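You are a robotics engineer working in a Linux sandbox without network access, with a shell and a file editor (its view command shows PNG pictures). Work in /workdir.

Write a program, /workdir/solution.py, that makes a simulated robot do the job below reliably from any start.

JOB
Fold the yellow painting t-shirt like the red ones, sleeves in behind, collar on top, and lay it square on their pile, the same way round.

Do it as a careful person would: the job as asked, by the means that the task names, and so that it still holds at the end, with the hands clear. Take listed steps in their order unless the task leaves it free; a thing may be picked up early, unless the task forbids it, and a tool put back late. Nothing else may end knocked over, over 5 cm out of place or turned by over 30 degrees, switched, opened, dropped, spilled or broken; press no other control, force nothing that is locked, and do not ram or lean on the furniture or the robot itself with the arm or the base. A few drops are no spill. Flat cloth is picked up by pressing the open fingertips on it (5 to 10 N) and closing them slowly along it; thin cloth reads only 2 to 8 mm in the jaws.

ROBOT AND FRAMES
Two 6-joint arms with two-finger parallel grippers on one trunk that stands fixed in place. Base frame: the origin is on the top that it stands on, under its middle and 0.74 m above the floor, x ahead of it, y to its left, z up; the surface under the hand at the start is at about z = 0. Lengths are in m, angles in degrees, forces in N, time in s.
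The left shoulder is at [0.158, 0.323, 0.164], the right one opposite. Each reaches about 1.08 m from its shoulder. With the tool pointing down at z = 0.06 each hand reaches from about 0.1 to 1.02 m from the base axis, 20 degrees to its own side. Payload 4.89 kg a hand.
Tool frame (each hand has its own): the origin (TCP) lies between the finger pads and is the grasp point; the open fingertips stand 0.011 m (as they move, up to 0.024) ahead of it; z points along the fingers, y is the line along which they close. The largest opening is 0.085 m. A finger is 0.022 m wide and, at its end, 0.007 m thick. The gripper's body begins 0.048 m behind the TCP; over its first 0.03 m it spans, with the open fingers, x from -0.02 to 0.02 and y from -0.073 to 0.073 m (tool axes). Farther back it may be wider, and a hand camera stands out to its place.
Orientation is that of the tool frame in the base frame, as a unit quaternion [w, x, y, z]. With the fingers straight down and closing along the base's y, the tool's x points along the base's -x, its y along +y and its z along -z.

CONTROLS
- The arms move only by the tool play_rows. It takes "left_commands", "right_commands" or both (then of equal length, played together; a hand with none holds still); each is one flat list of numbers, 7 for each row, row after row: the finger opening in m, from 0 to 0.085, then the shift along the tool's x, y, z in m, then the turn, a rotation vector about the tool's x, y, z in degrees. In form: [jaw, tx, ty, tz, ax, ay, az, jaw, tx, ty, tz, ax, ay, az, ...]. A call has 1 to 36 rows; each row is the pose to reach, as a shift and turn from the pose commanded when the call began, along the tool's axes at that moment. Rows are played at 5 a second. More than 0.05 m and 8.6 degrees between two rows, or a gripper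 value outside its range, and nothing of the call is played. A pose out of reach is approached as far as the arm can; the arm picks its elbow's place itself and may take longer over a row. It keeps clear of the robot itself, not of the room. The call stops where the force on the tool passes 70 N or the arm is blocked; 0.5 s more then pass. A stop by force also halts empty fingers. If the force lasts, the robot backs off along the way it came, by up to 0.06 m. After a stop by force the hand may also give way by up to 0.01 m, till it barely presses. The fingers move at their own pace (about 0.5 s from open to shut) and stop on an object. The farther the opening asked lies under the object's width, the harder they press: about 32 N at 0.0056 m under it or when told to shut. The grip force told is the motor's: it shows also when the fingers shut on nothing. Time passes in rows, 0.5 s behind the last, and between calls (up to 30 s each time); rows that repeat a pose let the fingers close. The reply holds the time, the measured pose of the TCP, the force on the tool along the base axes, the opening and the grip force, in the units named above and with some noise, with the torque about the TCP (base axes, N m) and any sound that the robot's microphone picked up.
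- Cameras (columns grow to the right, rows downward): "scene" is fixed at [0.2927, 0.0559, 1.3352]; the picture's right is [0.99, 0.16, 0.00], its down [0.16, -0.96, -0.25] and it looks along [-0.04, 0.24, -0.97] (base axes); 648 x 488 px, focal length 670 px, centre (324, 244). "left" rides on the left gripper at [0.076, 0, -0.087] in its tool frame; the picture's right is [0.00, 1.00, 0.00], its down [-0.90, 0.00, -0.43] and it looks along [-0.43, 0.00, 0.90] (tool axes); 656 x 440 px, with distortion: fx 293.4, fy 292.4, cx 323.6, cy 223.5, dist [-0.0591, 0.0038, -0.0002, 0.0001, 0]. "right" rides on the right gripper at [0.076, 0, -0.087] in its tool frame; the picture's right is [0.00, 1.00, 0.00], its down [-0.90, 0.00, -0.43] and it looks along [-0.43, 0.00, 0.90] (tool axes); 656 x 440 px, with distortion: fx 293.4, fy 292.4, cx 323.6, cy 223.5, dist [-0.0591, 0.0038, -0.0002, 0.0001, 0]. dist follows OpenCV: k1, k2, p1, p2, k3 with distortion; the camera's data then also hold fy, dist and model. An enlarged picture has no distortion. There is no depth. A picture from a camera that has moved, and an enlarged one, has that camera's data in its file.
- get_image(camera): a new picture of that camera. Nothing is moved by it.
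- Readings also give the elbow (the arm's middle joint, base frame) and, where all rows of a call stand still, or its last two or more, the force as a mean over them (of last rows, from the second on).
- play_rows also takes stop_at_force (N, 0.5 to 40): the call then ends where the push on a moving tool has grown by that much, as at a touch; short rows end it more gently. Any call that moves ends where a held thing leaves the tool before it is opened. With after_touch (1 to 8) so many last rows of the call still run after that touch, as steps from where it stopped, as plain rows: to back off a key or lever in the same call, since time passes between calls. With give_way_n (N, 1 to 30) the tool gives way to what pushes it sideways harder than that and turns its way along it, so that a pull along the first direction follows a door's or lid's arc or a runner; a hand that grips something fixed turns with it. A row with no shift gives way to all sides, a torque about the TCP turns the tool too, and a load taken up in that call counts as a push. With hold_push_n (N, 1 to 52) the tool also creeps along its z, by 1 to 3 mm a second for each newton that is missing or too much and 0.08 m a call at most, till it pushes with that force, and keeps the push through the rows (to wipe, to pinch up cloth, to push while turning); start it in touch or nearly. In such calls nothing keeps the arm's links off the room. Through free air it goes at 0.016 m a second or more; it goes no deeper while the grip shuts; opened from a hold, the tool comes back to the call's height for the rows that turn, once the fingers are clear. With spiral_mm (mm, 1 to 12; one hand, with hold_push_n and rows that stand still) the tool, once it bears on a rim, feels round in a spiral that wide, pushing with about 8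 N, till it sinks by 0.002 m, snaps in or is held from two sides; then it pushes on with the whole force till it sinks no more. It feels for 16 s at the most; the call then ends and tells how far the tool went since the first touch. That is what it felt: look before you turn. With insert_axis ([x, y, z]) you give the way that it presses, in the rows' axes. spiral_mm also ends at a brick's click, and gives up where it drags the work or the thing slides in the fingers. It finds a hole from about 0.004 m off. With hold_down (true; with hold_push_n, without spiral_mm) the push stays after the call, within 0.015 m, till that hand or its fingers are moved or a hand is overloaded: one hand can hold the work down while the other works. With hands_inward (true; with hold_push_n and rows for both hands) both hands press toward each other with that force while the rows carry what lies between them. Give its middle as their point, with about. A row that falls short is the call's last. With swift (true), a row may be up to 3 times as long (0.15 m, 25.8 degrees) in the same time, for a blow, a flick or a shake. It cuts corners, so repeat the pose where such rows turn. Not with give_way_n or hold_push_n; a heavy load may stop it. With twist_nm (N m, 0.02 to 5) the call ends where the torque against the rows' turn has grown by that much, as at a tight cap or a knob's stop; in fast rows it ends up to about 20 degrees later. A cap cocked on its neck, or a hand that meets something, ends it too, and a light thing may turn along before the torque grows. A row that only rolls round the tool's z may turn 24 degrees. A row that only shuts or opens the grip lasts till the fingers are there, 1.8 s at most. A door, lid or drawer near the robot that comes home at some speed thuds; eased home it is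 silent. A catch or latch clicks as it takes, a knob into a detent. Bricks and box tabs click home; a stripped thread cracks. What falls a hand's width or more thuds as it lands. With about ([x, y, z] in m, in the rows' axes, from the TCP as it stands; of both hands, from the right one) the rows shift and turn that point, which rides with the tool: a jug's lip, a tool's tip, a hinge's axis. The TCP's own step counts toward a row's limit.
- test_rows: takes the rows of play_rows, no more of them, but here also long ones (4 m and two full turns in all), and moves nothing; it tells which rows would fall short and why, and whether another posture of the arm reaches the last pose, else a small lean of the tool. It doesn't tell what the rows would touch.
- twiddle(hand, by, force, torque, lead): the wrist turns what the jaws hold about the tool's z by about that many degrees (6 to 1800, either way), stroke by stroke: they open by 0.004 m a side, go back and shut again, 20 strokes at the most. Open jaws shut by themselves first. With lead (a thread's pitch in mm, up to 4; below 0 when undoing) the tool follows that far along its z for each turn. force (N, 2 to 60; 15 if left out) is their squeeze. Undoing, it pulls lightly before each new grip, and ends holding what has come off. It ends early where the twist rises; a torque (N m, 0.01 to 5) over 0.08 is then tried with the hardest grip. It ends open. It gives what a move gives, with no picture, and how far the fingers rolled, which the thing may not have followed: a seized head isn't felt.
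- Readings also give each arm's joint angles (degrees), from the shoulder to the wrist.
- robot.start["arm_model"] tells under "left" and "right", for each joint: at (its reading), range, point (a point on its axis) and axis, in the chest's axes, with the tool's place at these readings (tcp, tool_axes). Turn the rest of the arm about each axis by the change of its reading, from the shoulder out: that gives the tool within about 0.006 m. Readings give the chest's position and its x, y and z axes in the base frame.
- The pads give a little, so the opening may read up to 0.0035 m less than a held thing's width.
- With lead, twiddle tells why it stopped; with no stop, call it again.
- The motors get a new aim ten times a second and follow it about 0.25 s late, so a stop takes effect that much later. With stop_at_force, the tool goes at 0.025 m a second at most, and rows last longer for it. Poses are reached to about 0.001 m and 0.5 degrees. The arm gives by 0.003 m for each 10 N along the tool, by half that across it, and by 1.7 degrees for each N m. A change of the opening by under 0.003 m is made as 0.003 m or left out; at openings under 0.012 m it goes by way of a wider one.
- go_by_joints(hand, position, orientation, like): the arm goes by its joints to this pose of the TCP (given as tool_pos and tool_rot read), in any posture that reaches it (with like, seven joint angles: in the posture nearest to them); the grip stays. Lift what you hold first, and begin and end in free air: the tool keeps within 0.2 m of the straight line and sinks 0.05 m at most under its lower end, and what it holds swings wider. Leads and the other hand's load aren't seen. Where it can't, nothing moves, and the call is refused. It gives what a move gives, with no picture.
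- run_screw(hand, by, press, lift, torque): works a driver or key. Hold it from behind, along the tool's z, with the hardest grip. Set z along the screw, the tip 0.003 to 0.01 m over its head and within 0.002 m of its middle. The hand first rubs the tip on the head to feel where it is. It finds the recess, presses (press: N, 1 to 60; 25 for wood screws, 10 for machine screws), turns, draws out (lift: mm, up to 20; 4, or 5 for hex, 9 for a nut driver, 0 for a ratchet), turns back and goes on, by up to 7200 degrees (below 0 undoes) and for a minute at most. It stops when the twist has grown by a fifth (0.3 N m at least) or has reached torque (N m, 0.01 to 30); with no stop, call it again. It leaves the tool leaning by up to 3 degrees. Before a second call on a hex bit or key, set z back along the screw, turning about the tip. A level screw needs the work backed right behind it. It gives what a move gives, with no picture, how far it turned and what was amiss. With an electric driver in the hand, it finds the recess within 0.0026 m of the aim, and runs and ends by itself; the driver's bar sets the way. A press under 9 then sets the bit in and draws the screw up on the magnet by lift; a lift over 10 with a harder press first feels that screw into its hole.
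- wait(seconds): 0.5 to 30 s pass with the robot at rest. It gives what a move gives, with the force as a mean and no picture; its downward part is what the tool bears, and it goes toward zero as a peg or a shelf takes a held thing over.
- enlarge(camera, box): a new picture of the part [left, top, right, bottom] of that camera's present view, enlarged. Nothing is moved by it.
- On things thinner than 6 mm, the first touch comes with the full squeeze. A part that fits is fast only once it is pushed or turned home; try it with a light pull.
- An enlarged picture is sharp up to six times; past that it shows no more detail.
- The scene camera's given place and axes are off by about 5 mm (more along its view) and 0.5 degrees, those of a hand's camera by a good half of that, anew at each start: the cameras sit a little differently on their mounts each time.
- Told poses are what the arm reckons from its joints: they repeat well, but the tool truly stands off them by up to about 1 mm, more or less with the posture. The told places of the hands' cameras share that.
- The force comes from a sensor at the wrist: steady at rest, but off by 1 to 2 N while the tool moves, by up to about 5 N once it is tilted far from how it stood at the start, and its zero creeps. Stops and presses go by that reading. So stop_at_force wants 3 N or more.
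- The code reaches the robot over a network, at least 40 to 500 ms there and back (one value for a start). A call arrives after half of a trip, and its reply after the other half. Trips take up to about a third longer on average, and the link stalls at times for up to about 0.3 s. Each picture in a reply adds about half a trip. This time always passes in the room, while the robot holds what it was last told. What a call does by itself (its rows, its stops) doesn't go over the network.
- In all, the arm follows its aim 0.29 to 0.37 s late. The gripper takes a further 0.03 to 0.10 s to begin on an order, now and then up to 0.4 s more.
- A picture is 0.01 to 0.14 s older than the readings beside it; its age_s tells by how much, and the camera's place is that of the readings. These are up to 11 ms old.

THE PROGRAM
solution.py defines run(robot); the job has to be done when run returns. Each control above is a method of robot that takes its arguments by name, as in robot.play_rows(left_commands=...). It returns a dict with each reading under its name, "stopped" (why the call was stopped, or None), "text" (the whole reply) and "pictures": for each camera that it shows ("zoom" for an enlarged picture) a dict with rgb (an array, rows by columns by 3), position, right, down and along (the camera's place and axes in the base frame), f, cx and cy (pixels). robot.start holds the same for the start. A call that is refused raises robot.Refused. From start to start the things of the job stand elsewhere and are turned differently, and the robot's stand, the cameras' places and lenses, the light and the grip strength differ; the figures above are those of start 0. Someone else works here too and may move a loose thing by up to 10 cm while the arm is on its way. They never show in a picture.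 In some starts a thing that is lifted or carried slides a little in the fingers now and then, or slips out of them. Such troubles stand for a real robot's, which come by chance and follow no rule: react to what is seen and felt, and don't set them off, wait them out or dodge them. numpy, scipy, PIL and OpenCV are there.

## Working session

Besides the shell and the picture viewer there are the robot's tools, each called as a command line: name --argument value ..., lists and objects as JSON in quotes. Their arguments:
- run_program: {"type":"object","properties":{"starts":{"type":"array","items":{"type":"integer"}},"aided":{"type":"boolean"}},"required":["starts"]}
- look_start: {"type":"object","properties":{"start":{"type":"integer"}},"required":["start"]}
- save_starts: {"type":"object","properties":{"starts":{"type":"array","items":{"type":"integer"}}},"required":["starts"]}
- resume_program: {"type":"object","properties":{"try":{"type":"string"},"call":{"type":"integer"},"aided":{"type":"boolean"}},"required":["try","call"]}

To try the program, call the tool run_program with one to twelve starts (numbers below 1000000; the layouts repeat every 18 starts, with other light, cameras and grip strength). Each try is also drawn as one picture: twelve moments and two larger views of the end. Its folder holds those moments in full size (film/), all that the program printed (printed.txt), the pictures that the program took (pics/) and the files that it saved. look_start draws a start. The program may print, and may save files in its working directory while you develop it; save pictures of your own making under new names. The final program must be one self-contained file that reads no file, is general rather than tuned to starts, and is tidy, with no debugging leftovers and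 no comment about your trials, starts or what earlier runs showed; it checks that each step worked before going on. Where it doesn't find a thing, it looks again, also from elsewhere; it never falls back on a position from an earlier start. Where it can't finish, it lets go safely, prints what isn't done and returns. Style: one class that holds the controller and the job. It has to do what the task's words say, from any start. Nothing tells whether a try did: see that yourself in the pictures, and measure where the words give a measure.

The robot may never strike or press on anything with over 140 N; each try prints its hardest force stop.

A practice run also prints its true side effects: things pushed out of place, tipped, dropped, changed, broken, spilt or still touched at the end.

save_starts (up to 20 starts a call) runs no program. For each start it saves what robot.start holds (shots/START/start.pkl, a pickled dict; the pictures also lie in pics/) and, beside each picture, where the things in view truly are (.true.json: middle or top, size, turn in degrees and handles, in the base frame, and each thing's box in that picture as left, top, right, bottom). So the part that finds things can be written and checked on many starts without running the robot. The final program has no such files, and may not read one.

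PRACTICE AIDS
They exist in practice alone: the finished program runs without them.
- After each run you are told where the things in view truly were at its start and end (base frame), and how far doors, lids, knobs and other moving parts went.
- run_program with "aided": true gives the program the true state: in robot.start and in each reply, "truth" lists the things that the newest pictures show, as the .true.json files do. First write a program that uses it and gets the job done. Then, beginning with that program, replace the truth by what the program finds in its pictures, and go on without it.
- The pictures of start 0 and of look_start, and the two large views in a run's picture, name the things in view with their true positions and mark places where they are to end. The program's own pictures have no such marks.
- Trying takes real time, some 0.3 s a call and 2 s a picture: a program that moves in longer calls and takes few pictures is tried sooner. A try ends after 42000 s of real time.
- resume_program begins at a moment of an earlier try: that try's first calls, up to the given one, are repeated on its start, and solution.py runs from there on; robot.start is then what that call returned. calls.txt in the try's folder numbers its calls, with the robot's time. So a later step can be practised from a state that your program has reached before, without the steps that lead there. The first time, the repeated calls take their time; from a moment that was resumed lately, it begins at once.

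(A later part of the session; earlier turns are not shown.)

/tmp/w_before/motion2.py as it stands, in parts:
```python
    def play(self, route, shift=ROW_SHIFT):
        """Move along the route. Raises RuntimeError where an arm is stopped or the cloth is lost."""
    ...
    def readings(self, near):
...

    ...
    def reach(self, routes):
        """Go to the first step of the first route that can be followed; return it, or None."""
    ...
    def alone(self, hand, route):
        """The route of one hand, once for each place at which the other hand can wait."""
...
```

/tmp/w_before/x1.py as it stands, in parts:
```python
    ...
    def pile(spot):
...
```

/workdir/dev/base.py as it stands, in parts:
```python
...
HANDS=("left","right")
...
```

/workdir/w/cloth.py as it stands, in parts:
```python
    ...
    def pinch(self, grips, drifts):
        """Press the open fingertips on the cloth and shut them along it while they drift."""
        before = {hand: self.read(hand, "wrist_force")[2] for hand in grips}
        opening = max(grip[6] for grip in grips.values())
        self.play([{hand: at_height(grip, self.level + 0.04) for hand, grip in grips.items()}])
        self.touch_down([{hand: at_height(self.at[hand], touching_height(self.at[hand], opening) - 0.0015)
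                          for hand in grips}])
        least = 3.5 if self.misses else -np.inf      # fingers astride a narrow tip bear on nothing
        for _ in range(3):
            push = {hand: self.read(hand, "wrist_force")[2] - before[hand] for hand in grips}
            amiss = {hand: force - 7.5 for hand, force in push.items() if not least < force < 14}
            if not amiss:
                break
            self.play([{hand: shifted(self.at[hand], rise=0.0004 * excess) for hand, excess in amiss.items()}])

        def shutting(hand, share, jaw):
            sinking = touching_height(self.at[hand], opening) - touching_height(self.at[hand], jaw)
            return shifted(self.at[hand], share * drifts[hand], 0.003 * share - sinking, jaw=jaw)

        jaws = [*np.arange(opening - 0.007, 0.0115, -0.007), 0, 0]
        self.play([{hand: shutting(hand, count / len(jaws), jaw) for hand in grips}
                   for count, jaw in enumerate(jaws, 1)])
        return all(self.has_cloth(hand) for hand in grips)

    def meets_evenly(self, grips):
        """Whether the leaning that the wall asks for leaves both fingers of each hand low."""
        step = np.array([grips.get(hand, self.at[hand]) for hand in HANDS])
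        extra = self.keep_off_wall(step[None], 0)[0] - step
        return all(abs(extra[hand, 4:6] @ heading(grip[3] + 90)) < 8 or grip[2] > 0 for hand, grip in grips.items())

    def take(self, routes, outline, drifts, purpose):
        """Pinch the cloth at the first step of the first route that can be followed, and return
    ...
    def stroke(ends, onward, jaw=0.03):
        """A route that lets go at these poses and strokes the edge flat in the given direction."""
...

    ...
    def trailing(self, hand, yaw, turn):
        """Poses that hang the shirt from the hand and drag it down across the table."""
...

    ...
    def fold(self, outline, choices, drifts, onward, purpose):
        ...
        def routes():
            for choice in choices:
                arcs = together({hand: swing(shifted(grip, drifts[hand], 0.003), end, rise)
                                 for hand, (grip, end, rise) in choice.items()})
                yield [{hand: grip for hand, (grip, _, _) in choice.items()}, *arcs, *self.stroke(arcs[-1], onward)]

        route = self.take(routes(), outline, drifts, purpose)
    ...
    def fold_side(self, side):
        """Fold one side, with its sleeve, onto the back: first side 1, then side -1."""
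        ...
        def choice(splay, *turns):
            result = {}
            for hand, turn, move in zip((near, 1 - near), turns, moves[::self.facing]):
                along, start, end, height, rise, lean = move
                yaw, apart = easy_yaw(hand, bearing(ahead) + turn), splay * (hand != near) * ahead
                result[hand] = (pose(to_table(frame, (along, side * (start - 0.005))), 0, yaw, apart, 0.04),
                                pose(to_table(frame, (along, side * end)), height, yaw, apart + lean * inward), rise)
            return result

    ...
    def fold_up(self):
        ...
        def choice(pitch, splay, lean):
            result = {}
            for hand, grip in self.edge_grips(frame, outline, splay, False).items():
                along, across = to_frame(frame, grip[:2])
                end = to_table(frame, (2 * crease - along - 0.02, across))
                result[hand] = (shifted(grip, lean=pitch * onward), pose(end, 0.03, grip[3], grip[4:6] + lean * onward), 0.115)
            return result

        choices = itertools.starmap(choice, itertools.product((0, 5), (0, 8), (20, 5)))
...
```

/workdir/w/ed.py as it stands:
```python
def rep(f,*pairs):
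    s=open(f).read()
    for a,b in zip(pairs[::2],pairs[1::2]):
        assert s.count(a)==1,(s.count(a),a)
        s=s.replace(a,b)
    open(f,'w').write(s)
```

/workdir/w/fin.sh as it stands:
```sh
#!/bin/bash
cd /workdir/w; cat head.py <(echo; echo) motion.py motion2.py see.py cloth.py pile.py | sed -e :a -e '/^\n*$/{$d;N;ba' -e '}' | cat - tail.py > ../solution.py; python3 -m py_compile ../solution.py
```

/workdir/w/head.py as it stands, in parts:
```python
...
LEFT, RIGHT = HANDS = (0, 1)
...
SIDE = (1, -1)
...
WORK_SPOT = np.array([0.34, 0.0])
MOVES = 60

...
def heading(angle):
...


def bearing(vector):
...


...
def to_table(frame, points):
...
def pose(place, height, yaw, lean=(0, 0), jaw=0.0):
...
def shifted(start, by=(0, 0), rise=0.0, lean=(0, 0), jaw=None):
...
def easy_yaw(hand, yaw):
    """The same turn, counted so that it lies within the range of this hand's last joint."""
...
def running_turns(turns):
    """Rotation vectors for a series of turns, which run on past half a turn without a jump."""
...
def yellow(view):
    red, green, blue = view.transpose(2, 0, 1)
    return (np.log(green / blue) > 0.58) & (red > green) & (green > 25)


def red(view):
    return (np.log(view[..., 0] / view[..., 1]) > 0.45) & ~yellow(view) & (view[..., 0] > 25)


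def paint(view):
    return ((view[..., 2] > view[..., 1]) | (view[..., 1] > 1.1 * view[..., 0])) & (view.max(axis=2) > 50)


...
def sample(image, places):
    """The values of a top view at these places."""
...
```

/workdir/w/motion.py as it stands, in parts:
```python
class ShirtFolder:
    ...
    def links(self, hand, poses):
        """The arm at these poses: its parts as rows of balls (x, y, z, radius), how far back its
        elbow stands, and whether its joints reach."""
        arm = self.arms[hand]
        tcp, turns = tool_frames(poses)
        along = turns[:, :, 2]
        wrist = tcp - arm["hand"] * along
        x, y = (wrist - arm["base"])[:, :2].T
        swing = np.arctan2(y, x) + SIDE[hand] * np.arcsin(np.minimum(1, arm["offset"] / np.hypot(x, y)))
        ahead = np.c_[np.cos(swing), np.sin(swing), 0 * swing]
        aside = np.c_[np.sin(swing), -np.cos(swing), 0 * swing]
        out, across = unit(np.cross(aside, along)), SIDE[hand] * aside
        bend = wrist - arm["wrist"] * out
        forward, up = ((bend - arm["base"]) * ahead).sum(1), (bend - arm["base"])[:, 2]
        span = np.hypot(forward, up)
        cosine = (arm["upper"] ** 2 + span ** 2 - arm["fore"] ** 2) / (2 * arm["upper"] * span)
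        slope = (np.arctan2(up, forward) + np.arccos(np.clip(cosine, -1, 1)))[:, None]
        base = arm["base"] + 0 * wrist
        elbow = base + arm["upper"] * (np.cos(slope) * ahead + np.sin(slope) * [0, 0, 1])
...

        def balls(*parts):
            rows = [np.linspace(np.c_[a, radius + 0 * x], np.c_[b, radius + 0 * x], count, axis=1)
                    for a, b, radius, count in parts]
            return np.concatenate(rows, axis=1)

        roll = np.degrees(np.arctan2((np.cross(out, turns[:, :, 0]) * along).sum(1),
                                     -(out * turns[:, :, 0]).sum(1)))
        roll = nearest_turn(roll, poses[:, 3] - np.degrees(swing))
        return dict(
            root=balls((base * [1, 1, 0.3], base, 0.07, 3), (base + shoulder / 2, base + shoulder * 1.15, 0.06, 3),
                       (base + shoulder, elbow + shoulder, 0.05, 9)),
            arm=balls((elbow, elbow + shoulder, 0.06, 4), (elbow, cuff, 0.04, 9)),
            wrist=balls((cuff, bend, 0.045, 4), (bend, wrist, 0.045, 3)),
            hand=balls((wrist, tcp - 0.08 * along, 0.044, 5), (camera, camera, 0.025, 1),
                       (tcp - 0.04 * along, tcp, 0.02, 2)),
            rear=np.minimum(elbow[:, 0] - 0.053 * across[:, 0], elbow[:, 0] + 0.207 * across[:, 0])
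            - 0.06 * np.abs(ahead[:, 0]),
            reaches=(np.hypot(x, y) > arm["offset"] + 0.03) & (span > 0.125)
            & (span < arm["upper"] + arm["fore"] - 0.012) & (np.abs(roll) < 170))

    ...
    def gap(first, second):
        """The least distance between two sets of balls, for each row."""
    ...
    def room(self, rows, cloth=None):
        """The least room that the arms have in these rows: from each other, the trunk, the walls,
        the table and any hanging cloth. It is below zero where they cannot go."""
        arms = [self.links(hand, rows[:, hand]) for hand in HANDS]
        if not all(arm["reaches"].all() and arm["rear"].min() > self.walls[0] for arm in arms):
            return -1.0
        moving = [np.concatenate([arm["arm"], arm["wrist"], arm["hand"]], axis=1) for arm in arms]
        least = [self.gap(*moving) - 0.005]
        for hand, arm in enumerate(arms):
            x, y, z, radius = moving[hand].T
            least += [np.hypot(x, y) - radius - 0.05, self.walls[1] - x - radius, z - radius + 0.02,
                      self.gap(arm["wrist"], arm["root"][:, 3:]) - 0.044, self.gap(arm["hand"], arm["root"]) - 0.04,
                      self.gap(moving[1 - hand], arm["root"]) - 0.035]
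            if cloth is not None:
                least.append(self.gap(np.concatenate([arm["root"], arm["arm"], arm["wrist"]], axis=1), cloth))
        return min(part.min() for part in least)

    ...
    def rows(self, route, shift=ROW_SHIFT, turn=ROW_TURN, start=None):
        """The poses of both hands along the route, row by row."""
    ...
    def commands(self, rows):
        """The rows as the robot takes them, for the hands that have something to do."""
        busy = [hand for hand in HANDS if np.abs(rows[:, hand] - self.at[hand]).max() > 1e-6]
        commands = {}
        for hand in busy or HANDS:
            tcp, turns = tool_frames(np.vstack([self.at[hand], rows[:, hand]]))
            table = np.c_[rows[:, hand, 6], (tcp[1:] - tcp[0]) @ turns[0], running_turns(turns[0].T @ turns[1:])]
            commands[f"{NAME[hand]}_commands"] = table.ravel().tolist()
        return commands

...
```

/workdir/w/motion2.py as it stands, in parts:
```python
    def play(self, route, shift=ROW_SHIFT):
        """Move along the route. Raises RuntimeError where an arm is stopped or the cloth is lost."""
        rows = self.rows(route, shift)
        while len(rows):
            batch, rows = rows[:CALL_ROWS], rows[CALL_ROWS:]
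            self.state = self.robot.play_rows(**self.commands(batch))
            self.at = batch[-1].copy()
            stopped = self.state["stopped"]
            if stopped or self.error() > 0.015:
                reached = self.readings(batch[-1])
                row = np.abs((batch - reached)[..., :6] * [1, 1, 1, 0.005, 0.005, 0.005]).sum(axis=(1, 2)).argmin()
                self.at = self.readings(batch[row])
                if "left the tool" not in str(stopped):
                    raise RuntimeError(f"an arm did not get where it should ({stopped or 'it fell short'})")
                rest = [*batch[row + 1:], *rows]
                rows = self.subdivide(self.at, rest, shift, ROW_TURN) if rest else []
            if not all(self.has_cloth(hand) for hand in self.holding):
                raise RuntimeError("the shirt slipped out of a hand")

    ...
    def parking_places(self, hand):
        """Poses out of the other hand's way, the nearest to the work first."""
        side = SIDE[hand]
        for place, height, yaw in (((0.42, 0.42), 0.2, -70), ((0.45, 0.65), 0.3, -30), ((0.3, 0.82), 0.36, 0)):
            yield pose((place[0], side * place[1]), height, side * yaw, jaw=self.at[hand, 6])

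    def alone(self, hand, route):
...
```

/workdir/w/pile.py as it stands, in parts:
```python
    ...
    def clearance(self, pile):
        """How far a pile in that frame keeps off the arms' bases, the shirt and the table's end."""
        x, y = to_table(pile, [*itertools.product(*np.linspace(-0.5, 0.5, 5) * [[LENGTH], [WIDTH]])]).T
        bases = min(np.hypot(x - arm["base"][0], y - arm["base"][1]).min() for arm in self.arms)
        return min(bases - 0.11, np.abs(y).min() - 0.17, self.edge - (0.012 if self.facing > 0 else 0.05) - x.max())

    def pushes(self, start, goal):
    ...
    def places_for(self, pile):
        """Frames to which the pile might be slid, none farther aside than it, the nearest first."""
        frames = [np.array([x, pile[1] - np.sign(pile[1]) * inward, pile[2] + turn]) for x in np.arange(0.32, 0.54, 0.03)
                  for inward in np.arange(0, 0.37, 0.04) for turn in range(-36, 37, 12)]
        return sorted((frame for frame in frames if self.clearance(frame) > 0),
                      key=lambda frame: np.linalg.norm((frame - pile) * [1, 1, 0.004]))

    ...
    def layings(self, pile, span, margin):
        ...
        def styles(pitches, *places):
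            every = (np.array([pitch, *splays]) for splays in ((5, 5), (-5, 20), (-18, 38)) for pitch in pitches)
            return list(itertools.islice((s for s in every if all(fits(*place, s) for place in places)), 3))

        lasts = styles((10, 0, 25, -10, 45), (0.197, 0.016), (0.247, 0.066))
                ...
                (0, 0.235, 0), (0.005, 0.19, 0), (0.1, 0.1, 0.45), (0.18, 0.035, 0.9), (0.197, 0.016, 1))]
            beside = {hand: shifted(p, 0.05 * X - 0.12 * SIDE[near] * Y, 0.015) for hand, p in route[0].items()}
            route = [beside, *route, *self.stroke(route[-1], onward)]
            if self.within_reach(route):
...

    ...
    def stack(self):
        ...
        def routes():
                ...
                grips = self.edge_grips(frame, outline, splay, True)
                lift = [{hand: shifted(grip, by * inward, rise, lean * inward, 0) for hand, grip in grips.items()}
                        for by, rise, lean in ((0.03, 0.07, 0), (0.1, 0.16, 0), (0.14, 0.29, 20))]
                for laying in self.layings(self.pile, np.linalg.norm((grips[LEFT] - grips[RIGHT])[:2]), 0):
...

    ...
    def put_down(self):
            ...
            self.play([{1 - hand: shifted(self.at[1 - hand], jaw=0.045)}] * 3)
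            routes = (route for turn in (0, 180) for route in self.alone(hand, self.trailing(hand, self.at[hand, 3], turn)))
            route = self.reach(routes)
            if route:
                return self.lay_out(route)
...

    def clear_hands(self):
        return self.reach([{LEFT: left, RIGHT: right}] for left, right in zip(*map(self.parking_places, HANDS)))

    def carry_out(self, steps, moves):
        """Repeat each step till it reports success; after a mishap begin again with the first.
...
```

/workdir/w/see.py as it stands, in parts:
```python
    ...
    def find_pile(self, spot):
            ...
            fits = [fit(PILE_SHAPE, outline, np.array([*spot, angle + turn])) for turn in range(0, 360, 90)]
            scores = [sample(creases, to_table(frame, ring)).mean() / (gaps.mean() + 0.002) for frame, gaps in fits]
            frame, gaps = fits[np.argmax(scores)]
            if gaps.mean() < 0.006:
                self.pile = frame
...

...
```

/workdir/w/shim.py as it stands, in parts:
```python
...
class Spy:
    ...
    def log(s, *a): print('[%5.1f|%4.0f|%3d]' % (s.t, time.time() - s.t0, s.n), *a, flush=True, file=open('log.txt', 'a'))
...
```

```bash
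cd /workdir/w; python3 - <<'E'
from ed import rep
rep('motion.py','''            root=balls((base * [1, 1, 0.3], base, 0.07, 3), (base + shoulder / 2, base + shoulder * 1.15, 0.06, 3),
''','''            root=balls((base * [1, 1, 0.3], base, 0.07, 3),
                       (base + shoulder / 2, base + shoulder * 1.15, 0.06, 3),
''','''                      self.gap(arm["wrist"], arm["root"][:, 3:]) - 0.044, self.gap(arm["hand"], arm["root"]) - 0.04,
''','''                      self.gap(arm["wrist"], arm["root"][:, 3:]) - 0.044,
                      self.gap(arm["hand"], arm["root"]) - 0.04,
''','''            table = np.c_[rows[:, hand, 6], (tcp[1:] - tcp[0]) @ turns[0], running_turns(turns[0].T @ turns[1:])]
''','''            table = np.c_[rows[:, hand, 6], (tcp[1:] - tcp[0]) @ turns[0],
                          running_turns(turns[0].T @ turns[1:])]
''','swing = np.arctan2(y, x)','slew = np.arctan2(y, x)','np.c_[np.cos(swing), np.sin(swing), 0 * swing]','np.c_[np.cos(slew), np.sin(slew), 0 * slew]',
'np.c_[np.sin(swing), -np.cos(swing), 0 * swing]','np.c_[np.sin(slew), -np.cos(slew), 0 * slew]','np.degrees(swing)','np.degrees(slew)')
rep('motion2.py','''                reached = self.readings(batch[-1])
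                row = np.abs((batch - reached)[..., :6] * [1, 1, 1, 0.005, 0.005, 0.005]).sum(axis=(1, 2)).argmin()
''','''                apart = (batch - self.readings(batch[-1])) * [1, 1, 1, 0.005, 0.005, 0.005, 0]
                row = np.abs(apart).sum(axis=(1, 2)).argmin()
''','''        for place, height, yaw in (((0.42, 0.42), 0.2, -70), ((0.45, 0.65), 0.3, -30), ((0.3, 0.82), 0.36, 0)):
            yield pose((place[0], side * place[1]), height, side * yaw, jaw=self.at[hand, 6])
''','''        for x, y, height, yaw in ((0.42, 0.42, 0.2, -70), (0.45, 0.65, 0.3, -30), (0.3, 0.82, 0.36, 0)):
            yield pose((x, side * y), height, side * yaw, jaw=self.at[hand, 6])
''')
rep('see.py','''            scores = [sample(creases, to_table(frame, ring)).mean() / (gaps.mean() + 0.002) for frame, gaps in fits]
''','''            scores = [sample(creases, to_table(frame, ring)).mean() / (gaps.mean() + 0.002)
                      for frame, gaps in fits]
''')
rep('cloth.py','''            self.play([{hand: shifted(self.at[hand], rise=0.0004 * excess) for hand, excess in amiss.items()}])
''','''            self.play([{hand: shifted(self.at[hand], rise=0.0004 * amiss[hand]) for hand in amiss}])
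''','''        return all(abs(extra[hand, 4:6] @ heading(grip[3] + 90)) < 8 or grip[2] > 0 for hand, grip in grips.items())
''','''        return all(abs(extra[hand, 4:6] @ heading(grip[3] + 90)) < 8 or grip[2] > 0
                   for hand, grip in grips.items())
''','''                yield [{hand: grip for hand, (grip, _, _) in choice.items()}, *arcs, *self.stroke(arcs[-1], onward)]
''','''                grips = {hand: grip for hand, (grip, _, _) in choice.items()}
                yield [grips, *arcs, *self.stroke(arcs[-1], onward)]
''','''                result[hand] = (pose(to_table(frame, (along, side * (start - 0.005))), 0, yaw, apart, 0.04),
                                pose(to_table(frame, (along, side * end)), height, yaw, apart + lean * inward), rise)
''','''                start, end = to_table(frame, [(along, side * (start - 0.005)), (along, side * end)])
                result[hand] = (pose(start, 0, yaw, apart, 0.04),
                                pose(end, height, yaw, apart + lean * inward), rise)
''','''                result[hand] = (shifted(grip, lean=pitch * onward), pose(end, 0.03, grip[3], grip[4:6] + lean * onward), 0.115)
''','''                result[hand] = (shifted(grip, lean=pitch * onward),
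                                pose(end, 0.03, grip[3], grip[4:6] + lean * onward), 0.115)
''')
rep('pile.py','''        return min(bases - 0.11, np.abs(y).min() - 0.17, self.edge - (0.012 if self.facing > 0 else 0.05) - x.max())
''','''        end = self.edge - (0.012 if self.facing > 0 else 0.05)
        return min(bases - 0.11, np.abs(y).min() - 0.17, end - x.max())
''','''        frames = [np.array([x, pile[1] - np.sign(pile[1]) * inward, pile[2] + turn]) for x in np.arange(0.32, 0.54, 0.03)
                  for inward in np.arange(0, 0.37, 0.04) for turn in range(-36, 37, 12)]
''','''        grid = itertools.product(np.arange(0.32, 0.54, 0.03), np.arange(0, 0.37, 0.04), range(-36, 37, 12))
        frames = [np.array([x, pile[1] - np.sign(pile[1]) * y, pile[2] + turn]) for x, y, turn in grid]
''','''            every = (np.array([pitch, *splays]) for splays in ((5, 5), (-5, 20), (-18, 38)) for pitch in pitches)
''','''            every = (np.array([pitch, *splays]) for splays in ((5, 5), (-5, 20), (-18, 38))
                     for pitch in pitches)
''','''            beside = {hand: shifted(p, 0.05 * X - 0.12 * SIDE[near] * Y, 0.015) for hand, p in route[0].items()}
''','''            beside = {hand: shifted(p, (0.05, -0.12 * SIDE[near]), 0.015) for hand, p in route[0].items()}
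''','''                lift = [{hand: shifted(grip, by * inward, rise, lean * inward, 0) for hand, grip in grips.items()}
''','''                lift = [{hand: shifted(grips[hand], by * inward, rise, lean * inward, 0) for hand in HANDS}
''','''            routes = (route for turn in (0, 180) for route in self.alone(hand, self.trailing(hand, self.at[hand, 3], turn)))
            route = self.reach(routes)
''','''            route = self.reach(route for turn in (0, 180)
                               for route in self.alone(hand, self.trailing(hand, self.at[hand, 3], turn)))
''','''        return self.reach([{LEFT: left, RIGHT: right}] for left, right in zip(*map(self.parking_places, HANDS)))
''','''        return self.reach([dict(enumerate(poses))] for poses in zip(*map(self.parking_places, HANDS)))
''')
rep('head.py','''    red, green, blue = view.transpose(2, 0, 1)
    return (np.log(green / blue) > 0.58) & (red > green) & (green > 25)''','''    r, g, b = view.transpose(2, 0, 1)
    return (np.log(g / b) > 0.58) & (r > g) & (g > 25)''','''    return (np.log(view[..., 0] / view[..., 1]) > 0.45) & ~yellow(view) & (view[..., 0] > 25)''','''    r, g, _ = view.transpose(2, 0, 1)
    return (np.log(r / g) > 0.45) & ~yellow(view) & (r > 25)''','''    return ((view[..., 2] > view[..., 1]) | (view[..., 1] > 1.1 * view[..., 0])) & (view.max(axis=2) > 50)''','''    r, g, b = view.transpose(2, 0, 1)
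    return ((b > g) | (g > 1.1 * r)) & (view.max(axis=2) > 50)''')
E
./mk.sh x7.py; python3 t9.py 12 | sed -n '7,9p'; python3 t9.py 3 | head -3; ./fin.sh; awk 'length>110' ../solution.py; python3 t14.py 033_start165 033_start157; cat t12.py | head -30; cat keep.py; df -h /workdir | tail -1; nproc
```

```text
0.095 0 0 1 [[-180,0,0],[180,0,0]] | 1 [[-180,0,-0],[180,0,-0]] | 1 [[-90,0,0],[90,0,-0]]
0.095 0.04 -6 1 [[-185,0,-0],[175,0,-0]] | 1 [[-186,0,-0],[174,0,-0]] | 1 [[-96,0,0],[84,0,-0]]
0.095 -0.03 9 1 [[-170,0,0],[190,0,0]] | 1 [[-171,0,0],[189,0,0]] | 1 [[-81,0,0],[99,0,0]]
0.64 0 0 1 [[-180,0,0],[180,0,0]] | 1 [[-180,0,-0],[180,0,-0]] | 1 [[-90,0,0],[90,-0,0]]
0.64 0.04 -6 1 [[-185,0,-0],[175,0,-0]] | 1 [[-6,0,-0],[174,0,-0]] | 1 [[-96,0,0],[84,-0,0]]
0.64 -0.03 9 1 [[-170,0,0],[10,0,0]] | 1 [[-171,0,0],[189,12,2]] | 1 [[-81,-0,0],[99,0,-0]]
        return [(pose(tip + 0.02 * inward, 0, easy_yaw(hand, bearing(inward) + turn), lean * inward, 0.04), turn)
            self.carry_out([self.open_out, lambda: self.fold_side(1), lambda: self.fold_side(-1), self.fold_up,
157 ['trailed', 'spread', 'spread', 'by the hem']
165 ['trailed', 'spread', 'spread', 'spread', 'spread']
from h1 import *
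from mock import Mock
import json,time
rng=np.random.default_rng(1); amp=float(sys.argv[1])
for st in map(int,sys.argv[2:]):
    T=json.load(open(glob.glob('/workdir/shots/%d/**/*scene.true.json'%st,recursive=True)[0])); T=T if isinstance(T,list) else T['things']
    t=max((t for t in T if 'red t' in t['name']),key=lambda t:t['centre'][2],default=None)
    if t is None: print(st,'?'); continue
    out=''; s=ShirtFolder(Mock(st,[])); s.find_pile=lambda *a:None; s.slide=lambda g:setattr(s,'pile',g+rng.normal(size=3)*[0.008,0.008,3]); t0=time.time()
    for k in range(10):
        s.home=None; s.pile=np.array([*t['centre'][:2],t['yaw']-90])+rng.uniform(-1,1,3)*[amp,amp,2]; n=m=0; G0=None
        while not s.fetch_pile() and n<6: n+=1
        G0=s.pile.round(2); ok=any(s.layings(s.pile,0.125,0))
        try:
            while not s.return_pile() and m<6: m+=1
        except RuntimeError: m='X%.2f'%np.linalg.norm((s.pile-s.home)[:2])
        out+=' %d%s%s'%(n,'/' if ok else '!',m)
    print(st,t['centre'][:2],t['yaw']-90,out,G0,'%.1fs'%((time.time()-t0)/6))
# keep small copies of a run's pictures
import sys,glob,os,cv2,shutil
for p in glob.glob('/workdir/runs/%s_*/pics/*.png'%sys.argv[1]):
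    q=p.replace('/runs/','/keep/').replace('/pics/','/'); os.makedirs(os.path.dirname(q),exist_ok=True)
    cv2.imwrite(q[:-4]+'.jpg',cv2.imread(p),[cv2.IMWRITE_JPEG_QUALITY,95]); shutil.copy(p[:-4]+'.json',q[:-4]+'.json')
/dev/vda        252G  2.3G   79G   3% /
2
```

```bash
cd /workdir/w; python3 - <<'E'
from ed import rep
rep('cloth.py','''        return [(pose(tip + 0.02 * inward, 0, easy_yaw(hand, bearing(inward) + turn), lean * inward, 0.04), turn)
''','''        place = tip + 0.02 * inward
        return [(pose(place, 0, easy_yaw(hand, bearing(inward) + turn), lean * inward, 0.04), turn)
''')
rep('pile.py','''            self.carry_out([self.open_out, lambda: self.fold_side(1), lambda: self.fold_side(-1), self.fold_up,
                            self.stack, self.check_stack], MOVES)
''','''            self.carry_out([self.open_out, lambda: self.fold_side(1), lambda: self.fold_side(-1),
                            self.fold_up, self.stack, self.check_stack], MOVES)
''')
rep('head.py','MOVES = 60','MOVES = 60                                   # the most that are spent on the shirt')
E
./fin.sh; awk 'length>110' ../solution.py; grep -c -E 'spy|Spy|truth' ../solution.py; cp ../solution.py old/final_v1.py
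```

```text
0
```

run_program --starts '[180,181,183,186,188,189,190,191,192,194,195,197]'

```text
start 180: the program ran to its end; ended at 221 s after 119 calls; force stops 0; side effects: none; picture: runs/034_start180/film.png
truly, at the start (base frame, m): painting t-shirt middle [0.231, 0.147, 0.026], its own corners (two of the hem, then the upper outer ends) [[0.212, 0.146, 0.001], [0.266, 0.107, 0.001], [0.301, 0.082, 0.005], [0.141, 0.188, 0.001]], the middle of its top edge [0.277, 0.042, 0.001], 24% lying open; teal box left front ear middle [0.47, 0.622, 0.002], turned to -0.0 degrees (shut 90.0, open 0.0); teal box left side middle [0.382, 0.622, 0.002], turned to 0.0 degrees (shut 90.0, open 0.0); teal box inner wall middle [0.517, 0.745, 0.002], turned to 0.0 degrees (shut 90.0, open 0.0); teal box wall top middle [0.493, 0.745, 0.002], turned to -0.0 degrees (shut 90.0, open 0.0); teal box front wall middle [0.468, 0.745, 0.002], turned to -0.0 degrees (shut 90.0, open 0.0); teal box middle [0.382, 0.745, 0.002], turned 90.0 degrees; folded red t-shirt middle [0.31, 0.433, 0.031], turned 85.0 degrees; teal box left back ear middle [0.297, 0.622, 0.002], turned to 0.0 degrees (shut 90.0, open 0.0); folded red t-shirt middle [0.3, 0.435, 0.01], turned 83.0 degrees; teal box back wall middle [0.296, 0.745, 0.002], turned to -0.0 degrees (shut 90.0, open 0.0); teal box right front ear middle [0.47, 0.868, 0.002], turned to -0.0 degrees (shut 90.0, open 0.0); teal box left lid wing middle [0.213, 0.632, 0.002], turned to 0.0 degrees (shut 90.0, open 0.0); teal box right side middle [0.382, 0.868, 0.002], turned to 0.0 degrees (shut 90.0, open 0.0); teal box lid middle [0.216, 0.745, 0.002], turned to -0.0 degrees (shut 90.0, open 0.0)
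truly, at the end (base frame, m): painting t-shirt middle [0.32, 0.435, 0.055], its own corners (two of the hem, then the upper outer ends) [[0.217, 0.402, 0.051], [0.219, 0.501, 0.05], [0.271, 0.404, 0.063], [0.288, 0.487, 0.053]], the middle of its top edge [0.212, 0.447, 0.047], 27% lying open; folded red t-shirt middle [0.31, 0.433, 0.031], turned 85.0 degrees; folded red t-shirt middle [0.3, 0.435, 0.01], turned 83.0 degrees; teal box left side middle [0.382, 0.622, 0.002], turned to 0.0 degrees (shut 90.0, open 0.0); teal box left front ear middle [0.47, 0.622, 0.002], turned to -0.0 degrees (shut 90.0, open 0.0); teal box left back ear middle [0.297, 0.622, 0.002], turned to 0.0 degrees (shut 90.0, open 0.0); teal box left lid wing middle [0.213, 0.632, 0.002], turned to 0.0 degrees (shut 90.0, open 0.0); teal box middle [0.382, 0.745, 0.002], turned 90.0 degrees; teal box front wall middle [0.468, 0.745, 0.002], turned to -0.0 degrees (shut 90.0, open 0.0); teal box wall top middle [0.493, 0.745, 0.002], turned to -0.0 degrees (shut 90.0, open 0.0); teal box inner wall middle [0.517, 0.745, 0.002], turned to 0.0 degrees (shut 90.0, open 0.0); teal box back wall middle [0.296, 0.745, 0.002], turned to -0.0 degrees (shut 90.0, open 0.0); teal box lid middle [0.216, 0.745, 0.002], turned to -0.0 degrees (shut 90.0, open 0.0)
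truly, parts that move: teal box left front ear turns from 90 (shut) to 0 (open) degrees: -0 at the start, -0 to -0 on the way, -0 at the end; teal box left side turns from 90 (shut) to 0 (open) degrees: 0 at the start, 0 to 0 on the way, 0 at the end; teal box inner wall turns from 90 (shut) to 0 (open) degrees: 0 at the start, 0 to 0 on the way, 0 at the end; teal box wall top turns from 90 (shut) to 0 (open) degrees: -0 at the start, -0 to -0 on the way, -0 at the end; teal box front wall turns from 90 (shut) to 0 (open) degrees: -0 at the start, -0 to -0 on the way, -0 at the end; teal box left back ear turns from 90 (shut) to 0 (open) degrees: 0 at the start, 0 to 0 on the way, 0 at the end; teal box back wall turns from 90 (shut) to 0 (open) degrees: -0 at the start, -0 to -0 on the way, -0 at the end; teal box right front ear turns from 90 (shut) to 0 (open) degrees: -0 at the start, -0 to -0 on the way, -0 at the end

start 181: the program ran to its end; ended at 219 s after 126 calls; force stops 0; side effects: none; picture: runs/034_start181/film.png
truly, at the start (base frame, m): painting t-shirt middle [0.223, 0.215, 0.026], its own corners (two of the hem, then the upper outer ends) [[0.209, 0.227, 0.001], [0.222, 0.161, 0.001], [0.231, 0.12, 0.005], [0.185, 0.306, 0.001]], the middle of its top edge [0.186, 0.106, 0.001], 24% lying open; folded red t-shirt middle [0.325, 0.494, 0.031], turned 61.0 degrees; teal box left front ear middle [0.42, 0.672, 0.002], turned to -0.0 degrees (shut 90.0, open 0.0); folded red t-shirt middle [0.316, 0.491, 0.01], turned 58.0 degrees; teal box left side middle [0.332, 0.672, 0.002], turned to 0.0 degrees (shut 90.0, open 0.0); teal box left back ear middle [0.247, 0.672, 0.002], turned to 0.0 degrees (shut 90.0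, open 0.0); teal box front wall middle [0.418, 0.795, 0.002], turned to -0.0 degrees (shut 90.0, open 0.0); teal box wall top middle [0.443, 0.795, 0.002], turned to -0.0 degrees (shut 90.0, open 0.0); teal box inner wall middle [0.467, 0.795, 0.002], turned to 0.0 degrees (shut 90.0, open 0.0); teal box middle [0.332, 0.795, 0.002], turned 90.0 degrees; teal box back wall middle [0.246, 0.795, 0.002], turned to -0.0 degrees (shut 90.0, open 0.0)
truly, at the end (base frame, m): painting t-shirt middle [0.316, 0.496, 0.056], its own corners (two of the hem, then the upper outer ends) [[0.226, 0.501, 0.045], [0.27, 0.575, 0.043], [0.238, 0.504, 0.061], [0.309, 0.498, 0.046]], the middle of its top edge [0.216, 0.55, 0.026], 28% lying open; folded red t-shirt middle [0.325, 0.494, 0.031], turned 61.0 degrees; teal box left front ear middle [0.42, 0.672, 0.002], turned to -0.0 degrees (shut 90.0, open 0.0); teal box left side middle [0.332, 0.672, 0.002], turned to 0.0 degrees (shut 90.0, open 0.0); teal box left back ear middle [0.247, 0.672, 0.002], turned to 0.0 degrees (shut 90.0, open 0.0); teal box left lid wing middle [0.163, 0.682, 0.002], turned to 0.0 degrees (shut 90.0, open 0.0); teal box front wall middle [0.418, 0.795, 0.002], turned to -0.0 degrees (shut 90.0, open 0.0); teal box wall top middle [0.443, 0.795, 0.002], turned to -0.0 degrees (shut 90.0, open 0.0); teal box inner wall middle [0.467, 0.795, 0.002], turned to 0.0 degrees (shut 90.0, open 0.0); teal box middle [0.332, 0.795, 0.002], turned 90.0 degrees
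truly, parts that move: teal box left front ear turns from 90 (shut) to 0 (open) degrees: -0 at the start, -0 to -0 on the way, -0 at the end; teal box left side turns from 90 (shut) to 0 (open) degrees: 0 at the start, 0 to 0 on the way, 0 at the end; teal box left back ear turns from 90 (shut) to 0 (open) degrees: 0 at the start, 0 to 0 on the way, 0 at the end; teal box front wall turns from 90 (shut) to 0 (open) degrees: -0 at the start, -0 to -0 on the way, -0 at the end; teal box wall top turns from 90 (shut) to 0 (open) degrees: -0 at the start, -0 to -0 on the way, -0 at the end; teal box inner wall turns from 90 (shut) to 0 (open) degrees: 0 at the start, 0 to 0 on the way, 0 at the end; teal box back wall turns from 90 (shut) to 0 (open) degrees: -0 at the start, -0 to -0 on the way, -0 at the end; teal box left lid wing turns from 90 (shut) to 0 (open) degrees: 0 at the start, 0 to 0 on the way, 0 at the end

start 183: the program ran to its end; ended at 591 s after 601 calls; force stops 0; side effects: shirts was pushed out of place; picture: runs/034_start183/film.png
truly, at the start (base frame, m): painting t-shirt middle [0.266, -0.272, 0.026], its own corners (two of the hem, then the upper outer ends) [[0.284, -0.278, 0.001], [0.248, -0.222, 0.001], [0.224, -0.186, 0.005], [0.335, -0.343, 0.001]], the middle of its top edge [0.261, -0.157, 0.001], 24% lying open; folded red t-shirt middle [0.268, -0.588, 0.031], turned -88.0 degrees; folded red t-shirt middle [0.278, -0.584, 0.01], turned -91.0 degrees; teal box left lid wing middle [0.287, -0.782, 0.002], turned to 0.0 degrees (shut 90.0, open 0.0); box leaflet middle [0.529, -0.935, 0.133], turned -90.0 degrees; teal box lid flap middle [0.361, -0.895, 0.002], turned to 0.0 degrees (shut 90.0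, open 0.0)
truly, at the end (base frame, m): painting t-shirt middle [0.336, -0.447, 0.057], its own corners (two of the hem, then the upper outer ends) [[0.412, -0.369, 0.047], [0.415, -0.485, 0.049], [0.362, -0.48, 0.063], [0.351, -0.456, 0.058]], the middle of its top edge [0.457, -0.466, 0.043], 28% lying open; folded red t-shirt middle [0.342, -0.433, 0.031], turned -86.0 degrees; folded red t-shirt middle [0.353, -0.427, 0.01], turned -87.0 degrees
truly, parts that move: teal box left lid wing turns from 90 (shut) to 0 (open) degrees: 0 at the start, 0 to 0 on the way, 0 at the end; teal box lid flap turns from 90 (shut) to 0 (open) degrees: 0 at the start, 0 to 0 on the way, 0 at the end; teal box left side turns from 90 (shut) to 0 (open) degrees: 0 at the start, 0 to 0 on the way, 0 at the end; teal box lid turns from 90 (shut) to 0 (open) degrees: -0 at the start, -0 to -0 on the way, -0 at the end; teal box left back ear turns from 90 (shut) to 0 (open) degrees: 0 at the start, 0 to 0 on the way, 0 at the end; teal box back wall turns from 90 (shut) to 0 (open) degrees: -0 at the start, -0 to -0 on the way, -0 at the end; teal box right lid wing turns from 90 (shut) to 0 (open) degrees: 0 at the start, 0 to 0 on the way, 0 at the end; teal box right back ear turns from 90 (shut) to 0 (open) degrees: 0 at the start, 0 to 0 on the way, 0 at the end
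ind no way to slide the pile.
Starting over: the arms find no way to slide the pile.
Starting over: the arms find no way to slide the pile.
Starting over: the arms find no way to slide the pile.
Starting over: the arms find no way to slide the pile.
Starting over: the arms find no way to slide the pile.
Starting over: the arms find no way to slide the pile.
Starting over: the arms find no way to slide the pile.
Starting over: the arms find no way to slide the pile.
Starting over: the arms find no way to slide the pile.
Starting over: the arms find no way to slide the pile.
Starting over: the arms find no way to slide the pile.
Starting over: the arms find no way to slide the pile.
Starting over: the arms find no way to slide the pile.
Starting over: the arms find no way to slide the pile.
Starting over: the arms find no way to slide the pile.
Starting over: the arms find no way to slide the pile.
Starting over: the arms find no way to slide the pile.
Starting over: the arms find no way to slide the pile.
Starting over: the arms find no way to slide the pile.
Starting over: the arms find no way to slide the pile.
Starting over: the arms find no way to slide the pile.
Starting over: the arms find no way to slide the pile.
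Starting over: the arms find no way to slide the pile.
Starting over: the arms find no way to slide the pile.
Starting over: the arms find no way to slide the pile.
Starting over: the arms find no way to slide the pile.
Starting over: the arms find no way to slide the pile.
Starting over: the arms find no way to slide the pile.
Starting over: the arms find no way to slide the pile.
Starting over: the arms find no way to slide the pile.
Starting over: the arms find no way to slide the pile.
Starting over: the arms find no way to slide the pile.
Starting over: the arms find no way to slide the pile.
Starting over: the arms find no way to slide the pile.
Starting over: the arms find no way to slide the pile.
Not done: the yellow shirt does not lie folded on the pile.
Starting over: the arms find no way to slide the pile.
Starting over: the arms find no way to slide the pile.
Starting over: the arms find no way to slide the pile.
Starting over: the arms find no way to slide the pile.
Starting over: the arms find no way to slide the pile.
Starting over: the arms find no way to slide the pile.
Starting over: the arms find no way to slide the pile.
Starting over: the arms find no way to slide the pile.
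Not done: the pile is not back in its place.

start 186: the program ran to its end; ended at 751 s after 366 calls; force stops 0; side effects: none; picture: runs/034_start186/film.png
truly, at the start (base frame, m): painting t-shirt middle [0.236, 0.192, 0.026], its own corners (two of the hem, then the upper outer ends) [[0.219, 0.2, 0.001], [0.249, 0.141, 0.001], [0.269, 0.103, 0.005], [0.174, 0.27, 0.001]], the middle of its top edge [0.229, 0.078, 0.001], 24% lying open; teal box left front ear middle [0.47, 0.672, 0.002], turned to -0.0 degrees (shut 90.0, open 0.0); teal box left side middle [0.382, 0.672, 0.002], turned to 0.0 degrees (shut 90.0, open 0.0); teal box wall top middle [0.493, 0.795, 0.002], turned to -0.0 degrees (shut 90.0, open 0.0); teal box front wall middle [0.468, 0.795, 0.002], turned to -0.0 degrees (shut 90.0, open 0.0); teal box inner wall middle [0.517, 0.795, 0.002], turned to 0.0 degrees (shut 90.0, open 0.0); folded red t-shirt middle [0.297, 0.518, 0.031], turned 111.0 degrees; teal box middle [0.382, 0.795, 0.002], turned 90.0 degrees; teal box left back ear middle [0.297, 0.672, 0.002], turned to 0.0 degrees (shut 90.0, open 0.0); folded red t-shirt middle [0.289, 0.51, 0.01], turned 109.0 degrees; teal box back wall middle [0.296, 0.795, 0.002], turned to -0.0 degrees (shut 90.0, open 0.0); teal box left lid wing middle [0.213, 0.682, 0.002], turned to 0.0 degrees (shut 90.0, open 0.0); teal box right front ear middle [0.47, 0.918, 0.002], turned to -0.0 degrees (shut 90.0, open 0.0)
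truly, at the end (base frame, m): painting t-shirt middle [0.308, 0.532, 0.056], its own corners (two of the hem, then the upper outer ends) [[0.241, 0.441, 0.053], [0.208, 0.561, 0.045], [0.231, 0.505, 0.061], [0.261, 0.557, 0.059]], the middle of its top edge [0.206, 0.487, 0.043], 28% lying open; folded red t-shirt middle [0.297, 0.517, 0.01], turned 108.0 degrees; teal box left side middle [0.382, 0.672, 0.002], turned to 0.0 degrees (shut 90.0, open 0.0); teal box left front ear middle [0.47, 0.672, 0.002], turned to -0.0 degrees (shut 90.0, open 0.0); teal box left back ear middle [0.297, 0.672, 0.002], turned to 0.0 degrees (shut 90.0, open 0.0); teal box left lid wing middle [0.213, 0.682, 0.002], turned to 0.0 degrees (shut 90.0, open 0.0); teal box middle [0.382, 0.795, 0.002], turned 90.0 degrees; teal box front wall middle [0.468, 0.795, 0.002], turned to -0.0 degrees (shut 90.0, open 0.0); teal box wall top middle [0.493, 0.795, 0.002], turned to -0.0 degrees (shut 90.0, open 0.0); teal box inner wall middle [0.517, 0.795, 0.002], turned to 0.0 degrees (shut 90.0, open 0.0)
truly, parts that move: teal box left front ear turns from 90 (shut) to 0 (open) degrees: -0 at the start, -0 to -0 on the way, -0 at the end; teal box left side turns from 90 (shut) to 0 (open) degrees: 0 at the start, 0 to 0 on the way, 0 at the end; teal box wall top turns from 90 (shut) to 0 (open) degrees: -0 at the start, -0 to -0 on the way, -0 at the end; teal box front wall turns from 90 (shut) to 0 (open) degrees: -0 at the start, -0 to -0 on the way, -0 at the end; teal box inner wall turns from 90 (shut) to 0 (open) degrees: 0 at the start, 0 to 0 on the way, 0 at the end; teal box left back ear turns from 90 (shut) to 0 (open) degrees: 0 at the start, 0 to 0 on the way, 0 at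 the end; teal box back wall turns from 90 (shut) to 0 (open) degrees: -0 at the start, -0 to -0 on the way, -0 at the end; teal box left lid wing turns from 90 (shut) to 0 (open) degrees: 0 at the start, 0 to 0 on the way, 0 at the end
Starting over: the shirt does not lie square on the pile.
Starting over: the arms find no way to lift the shirt.

start 188: the program ran to its end; ended at 240 s after 117 calls; force stops 0; side effects: none; picture: runs/034_start188/film.png
truly, at the start (base frame, m): painting t-shirt middle [0.301, 0.173, 0.026], its own corners (two of the hem, then the upper outer ends) [[0.283, 0.178, 0.001], [0.32, 0.123, 0.001], [0.344, 0.088, 0.005], [0.231, 0.242, 0.001]], the middle of its top edge [0.308, 0.058, 0.001], 24% lying open; folded red t-shirt middle [0.392, 0.479, 0.031], turned 92.0 degrees; folded red t-shirt middle [0.382, 0.474, 0.01], turned 89.0 degrees; teal box left side middle [0.382, 0.672, 0.002], turned to 0.0 degrees (shut 90.0, open 0.0); teal box left front ear middle [0.47, 0.672, 0.002], turned to -0.0 degrees (shut 90.0, open 0.0); teal box left back ear middle [0.297, 0.672, 0.002], turned to 0.0 degrees (shut 90.0, open 0.0); teal box left lid wing middle [0.213, 0.682, 0.002], turned to 0.0 degrees (shut 90.0, open 0.0); teal box middle [0.382, 0.795, 0.002], turned 90.0 degrees; teal box front wall middle [0.468, 0.795, 0.002], turned to -0.0 degrees (shut 90.0, open 0.0); teal box wall top middle [0.493, 0.795, 0.002], turned to -0.0 degrees (shut 90.0, open 0.0); teal box back wall middle [0.296, 0.795, 0.002], turned to -0.0 degrees (shut 90.0, open 0.0); teal box inner wall middle [0.517, 0.795, 0.002], turned to 0.0 degrees (shut 90.0, open 0.0)
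truly, at the end (base frame, m): painting t-shirt middle [0.408, 0.485, 0.056], its own corners (two of the hem, then the upper outer ends) [[0.324, 0.448, 0.043], [0.316, 0.53, 0.054], [0.349, 0.437, 0.07], [0.377, 0.521, 0.057]], the middle of its top edge [0.298, 0.479, 0.043], 27% lying open; folded red t-shirt middle [0.392, 0.479, 0.031], turned 92.0 degrees; folded red t-shirt middle [0.382, 0.474, 0.01], turned 89.0 degrees; teal box left side middle [0.382, 0.672, 0.002], turned to 0.0 degrees (shut 90.0, open 0.0); teal box left front ear middle [0.47, 0.672, 0.002], turned to -0.0 degrees (shut 90.0, open 0.0); teal box left back ear middle [0.297, 0.672, 0.002], turned to 0.0 degrees (shut 90.0, open 0.0); teal box left lid wing middle [0.213, 0.682, 0.002], turned to 0.0 degrees (shut 90.0, open 0.0); teal box middle [0.382, 0.795, 0.002], turned 90.0 degrees; teal box front wall middle [0.468, 0.795, 0.002], turned to -0.0 degrees (shut 90.0, open 0.0); teal box wall top middle [0.493, 0.795, 0.002], turned to -0.0 degrees (shut 90.0, open 0.0); teal box inner wall middle [0.517, 0.795, 0.002], turned to 0.0 degrees (shut 90.0, open 0.0)
truly, parts that move: teal box left side turns from 90 (shut) to 0 (open) degrees: 0 at the start, 0 to 0 on the way, 0 at the end; teal box left front ear turns from 90 (shut) to 0 (open) degrees: -0 at the start, -0 to -0 on the way, -0 at the end; teal box left back ear turns from 90 (shut) to 0 (open) degrees: 0 at the start, 0 to 0 on the way, 0 at the end; teal box left lid wing turns from 90 (shut) to 0 (open) degrees: 0 at the start, 0 to 0 on the way, 0 at the end; teal box front wall turns from 90 (shut) to 0 (open) degrees: -0 at the start, -0 to -0 on the way, -0 at the end; teal box wall top turns from 90 (shut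) to 0 (open) degrees: -0 at the start, -0 to -0 on the way, -0 at the end; teal box back wall turns from 90 (shut) to 0 (open) degrees: -0 at the start, -0 to -0 on the way, -0 at the end; teal box inner wall turns from 90 (shut) to 0 (open) degrees: 0 at the start, 0 to 0 on the way, 0 at the end

start 189: the program ran to its end; ended at 246 s after 119 calls; force stops 0; side effects: none; picture: runs/034_start189/film.png
truly, at the start (base frame, m): painting t-shirt middle [0.335, 0.201, 0.026], its own corners (two of the hem, then the upper outer ends) [[0.319, 0.21, 0.001], [0.343, 0.148, 0.001], [0.359, 0.109, 0.005], [0.282, 0.284, 0.001]], the middle of its top edge [0.318, 0.087, 0.001], 24% lying open; folded red t-shirt middle [0.336, 0.504, 0.031], turned 109.0 degrees; folded red t-shirt middle [0.327, 0.494, 0.01], turned 106.0 degrees; teal box left front ear middle [0.47, 0.672, 0.002], turned to -0.0 degrees (shut 90.0, open 0.0); teal box left side middle [0.382, 0.672, 0.002], turned to 0.0 degrees (shut 90.0, open 0.0); teal box left back ear middle [0.297, 0.672, 0.002], turned to 0.0 degrees (shut 90.0, open 0.0); teal box front wall middle [0.467, 0.795, 0.002], turned to -0.0 degrees (shut 90.0, open 0.0); teal box middle [0.382, 0.795, 0.002], turned 90.0 degrees; teal box wall top middle [0.492, 0.795, 0.002], turned to -0.0 degrees (shut 90.0, open 0.0); teal box left lid wing middle [0.213, 0.682, 0.002], turned to 0.0 degrees (shut 90.0, open 0.0); teal box inner wall middle [0.517, 0.795, 0.002], turned to 0.0 degrees (shut 90.0, open 0.0); teal box back wall middle [0.296, 0.795, 0.002], turned to -0.0 degrees (shut 90.0, open 0.0); teal box lid middle [0.215, 0.795, 0.002], turned to -0.0 degrees (shut 90.0, open 0.0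)
truly, at the end (base frame, m): painting t-shirt middle [0.331, 0.51, 0.056], its own corners (two of the hem, then the upper outer ends) [[0.271, 0.432, 0.052], [0.263, 0.531, 0.06], [0.272, 0.46, 0.055], [0.29, 0.542, 0.063]], the middle of its top edge [0.22, 0.471, 0.033], 29% lying open; folded red t-shirt middle [0.336, 0.504, 0.031], turned 109.0 degrees; folded red t-shirt middle [0.327, 0.494, 0.01], turned 106.0 degrees; teal box left side middle [0.382, 0.672, 0.002], turned to 0.0 degrees (shut 90.0, open 0.0); teal box left front ear middle [0.47, 0.672, 0.002], turned to -0.0 degrees (shut 90.0, open 0.0); teal box left back ear middle [0.297, 0.672, 0.002], turned to 0.0 degrees (shut 90.0, open 0.0); teal box left lid wing middle [0.213, 0.682, 0.002], turned to 0.0 degrees (shut 90.0, open 0.0); teal box middle [0.382, 0.795, 0.002], turned 90.0 degrees; teal box front wall middle [0.467, 0.795, 0.002], turned to -0.0 degrees (shut 90.0, open 0.0); teal box wall top middle [0.492, 0.795, 0.002], turned to -0.0 degrees (shut 90.0, open 0.0); teal box inner wall middle [0.517, 0.795, 0.002], turned to 0.0 degrees (shut 90.0, open 0.0)
truly, parts that move: teal box left front ear turns from 90 (shut) to 0 (open) degrees: -0 at the start, -0 to -0 on the way, -0 at the end; teal box left side turns from 90 (shut) to 0 (open) degrees: 0 at the start, 0 to 0 on the way, 0 at the end; teal box left back ear turns from 90 (shut) to 0 (open) degrees: 0 at the start, 0 to 0 on the way, 0 at the end; teal box front wall turns from 90 (shut) to 0 (open) degrees: -0 at the start, -0 to -0 on the way, -0 at the end; teal box wall top turns from 90 (shut) to 0 (open) degrees: -0 at the start, -0 to -0 on the way, -0 at the end; teal box left lid wing turns from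 90 (shut) to 0 (open) degrees: 0 at the start, 0 to 0 on the way, 0 at the end; teal box inner wall turns from 90 (shut) to 0 (open) degrees: 0 at the start, 0 to 0 on the way, 0 at the end; teal box back wall turns from 90 (shut) to 0 (open) degrees: -0 at the start, -0 to -0 on the way, -0 at the end

start 190: the program ran to its end; ended at 238 s after 122 calls; force stops 0; side effects: none; picture: runs/034_start190/film.png
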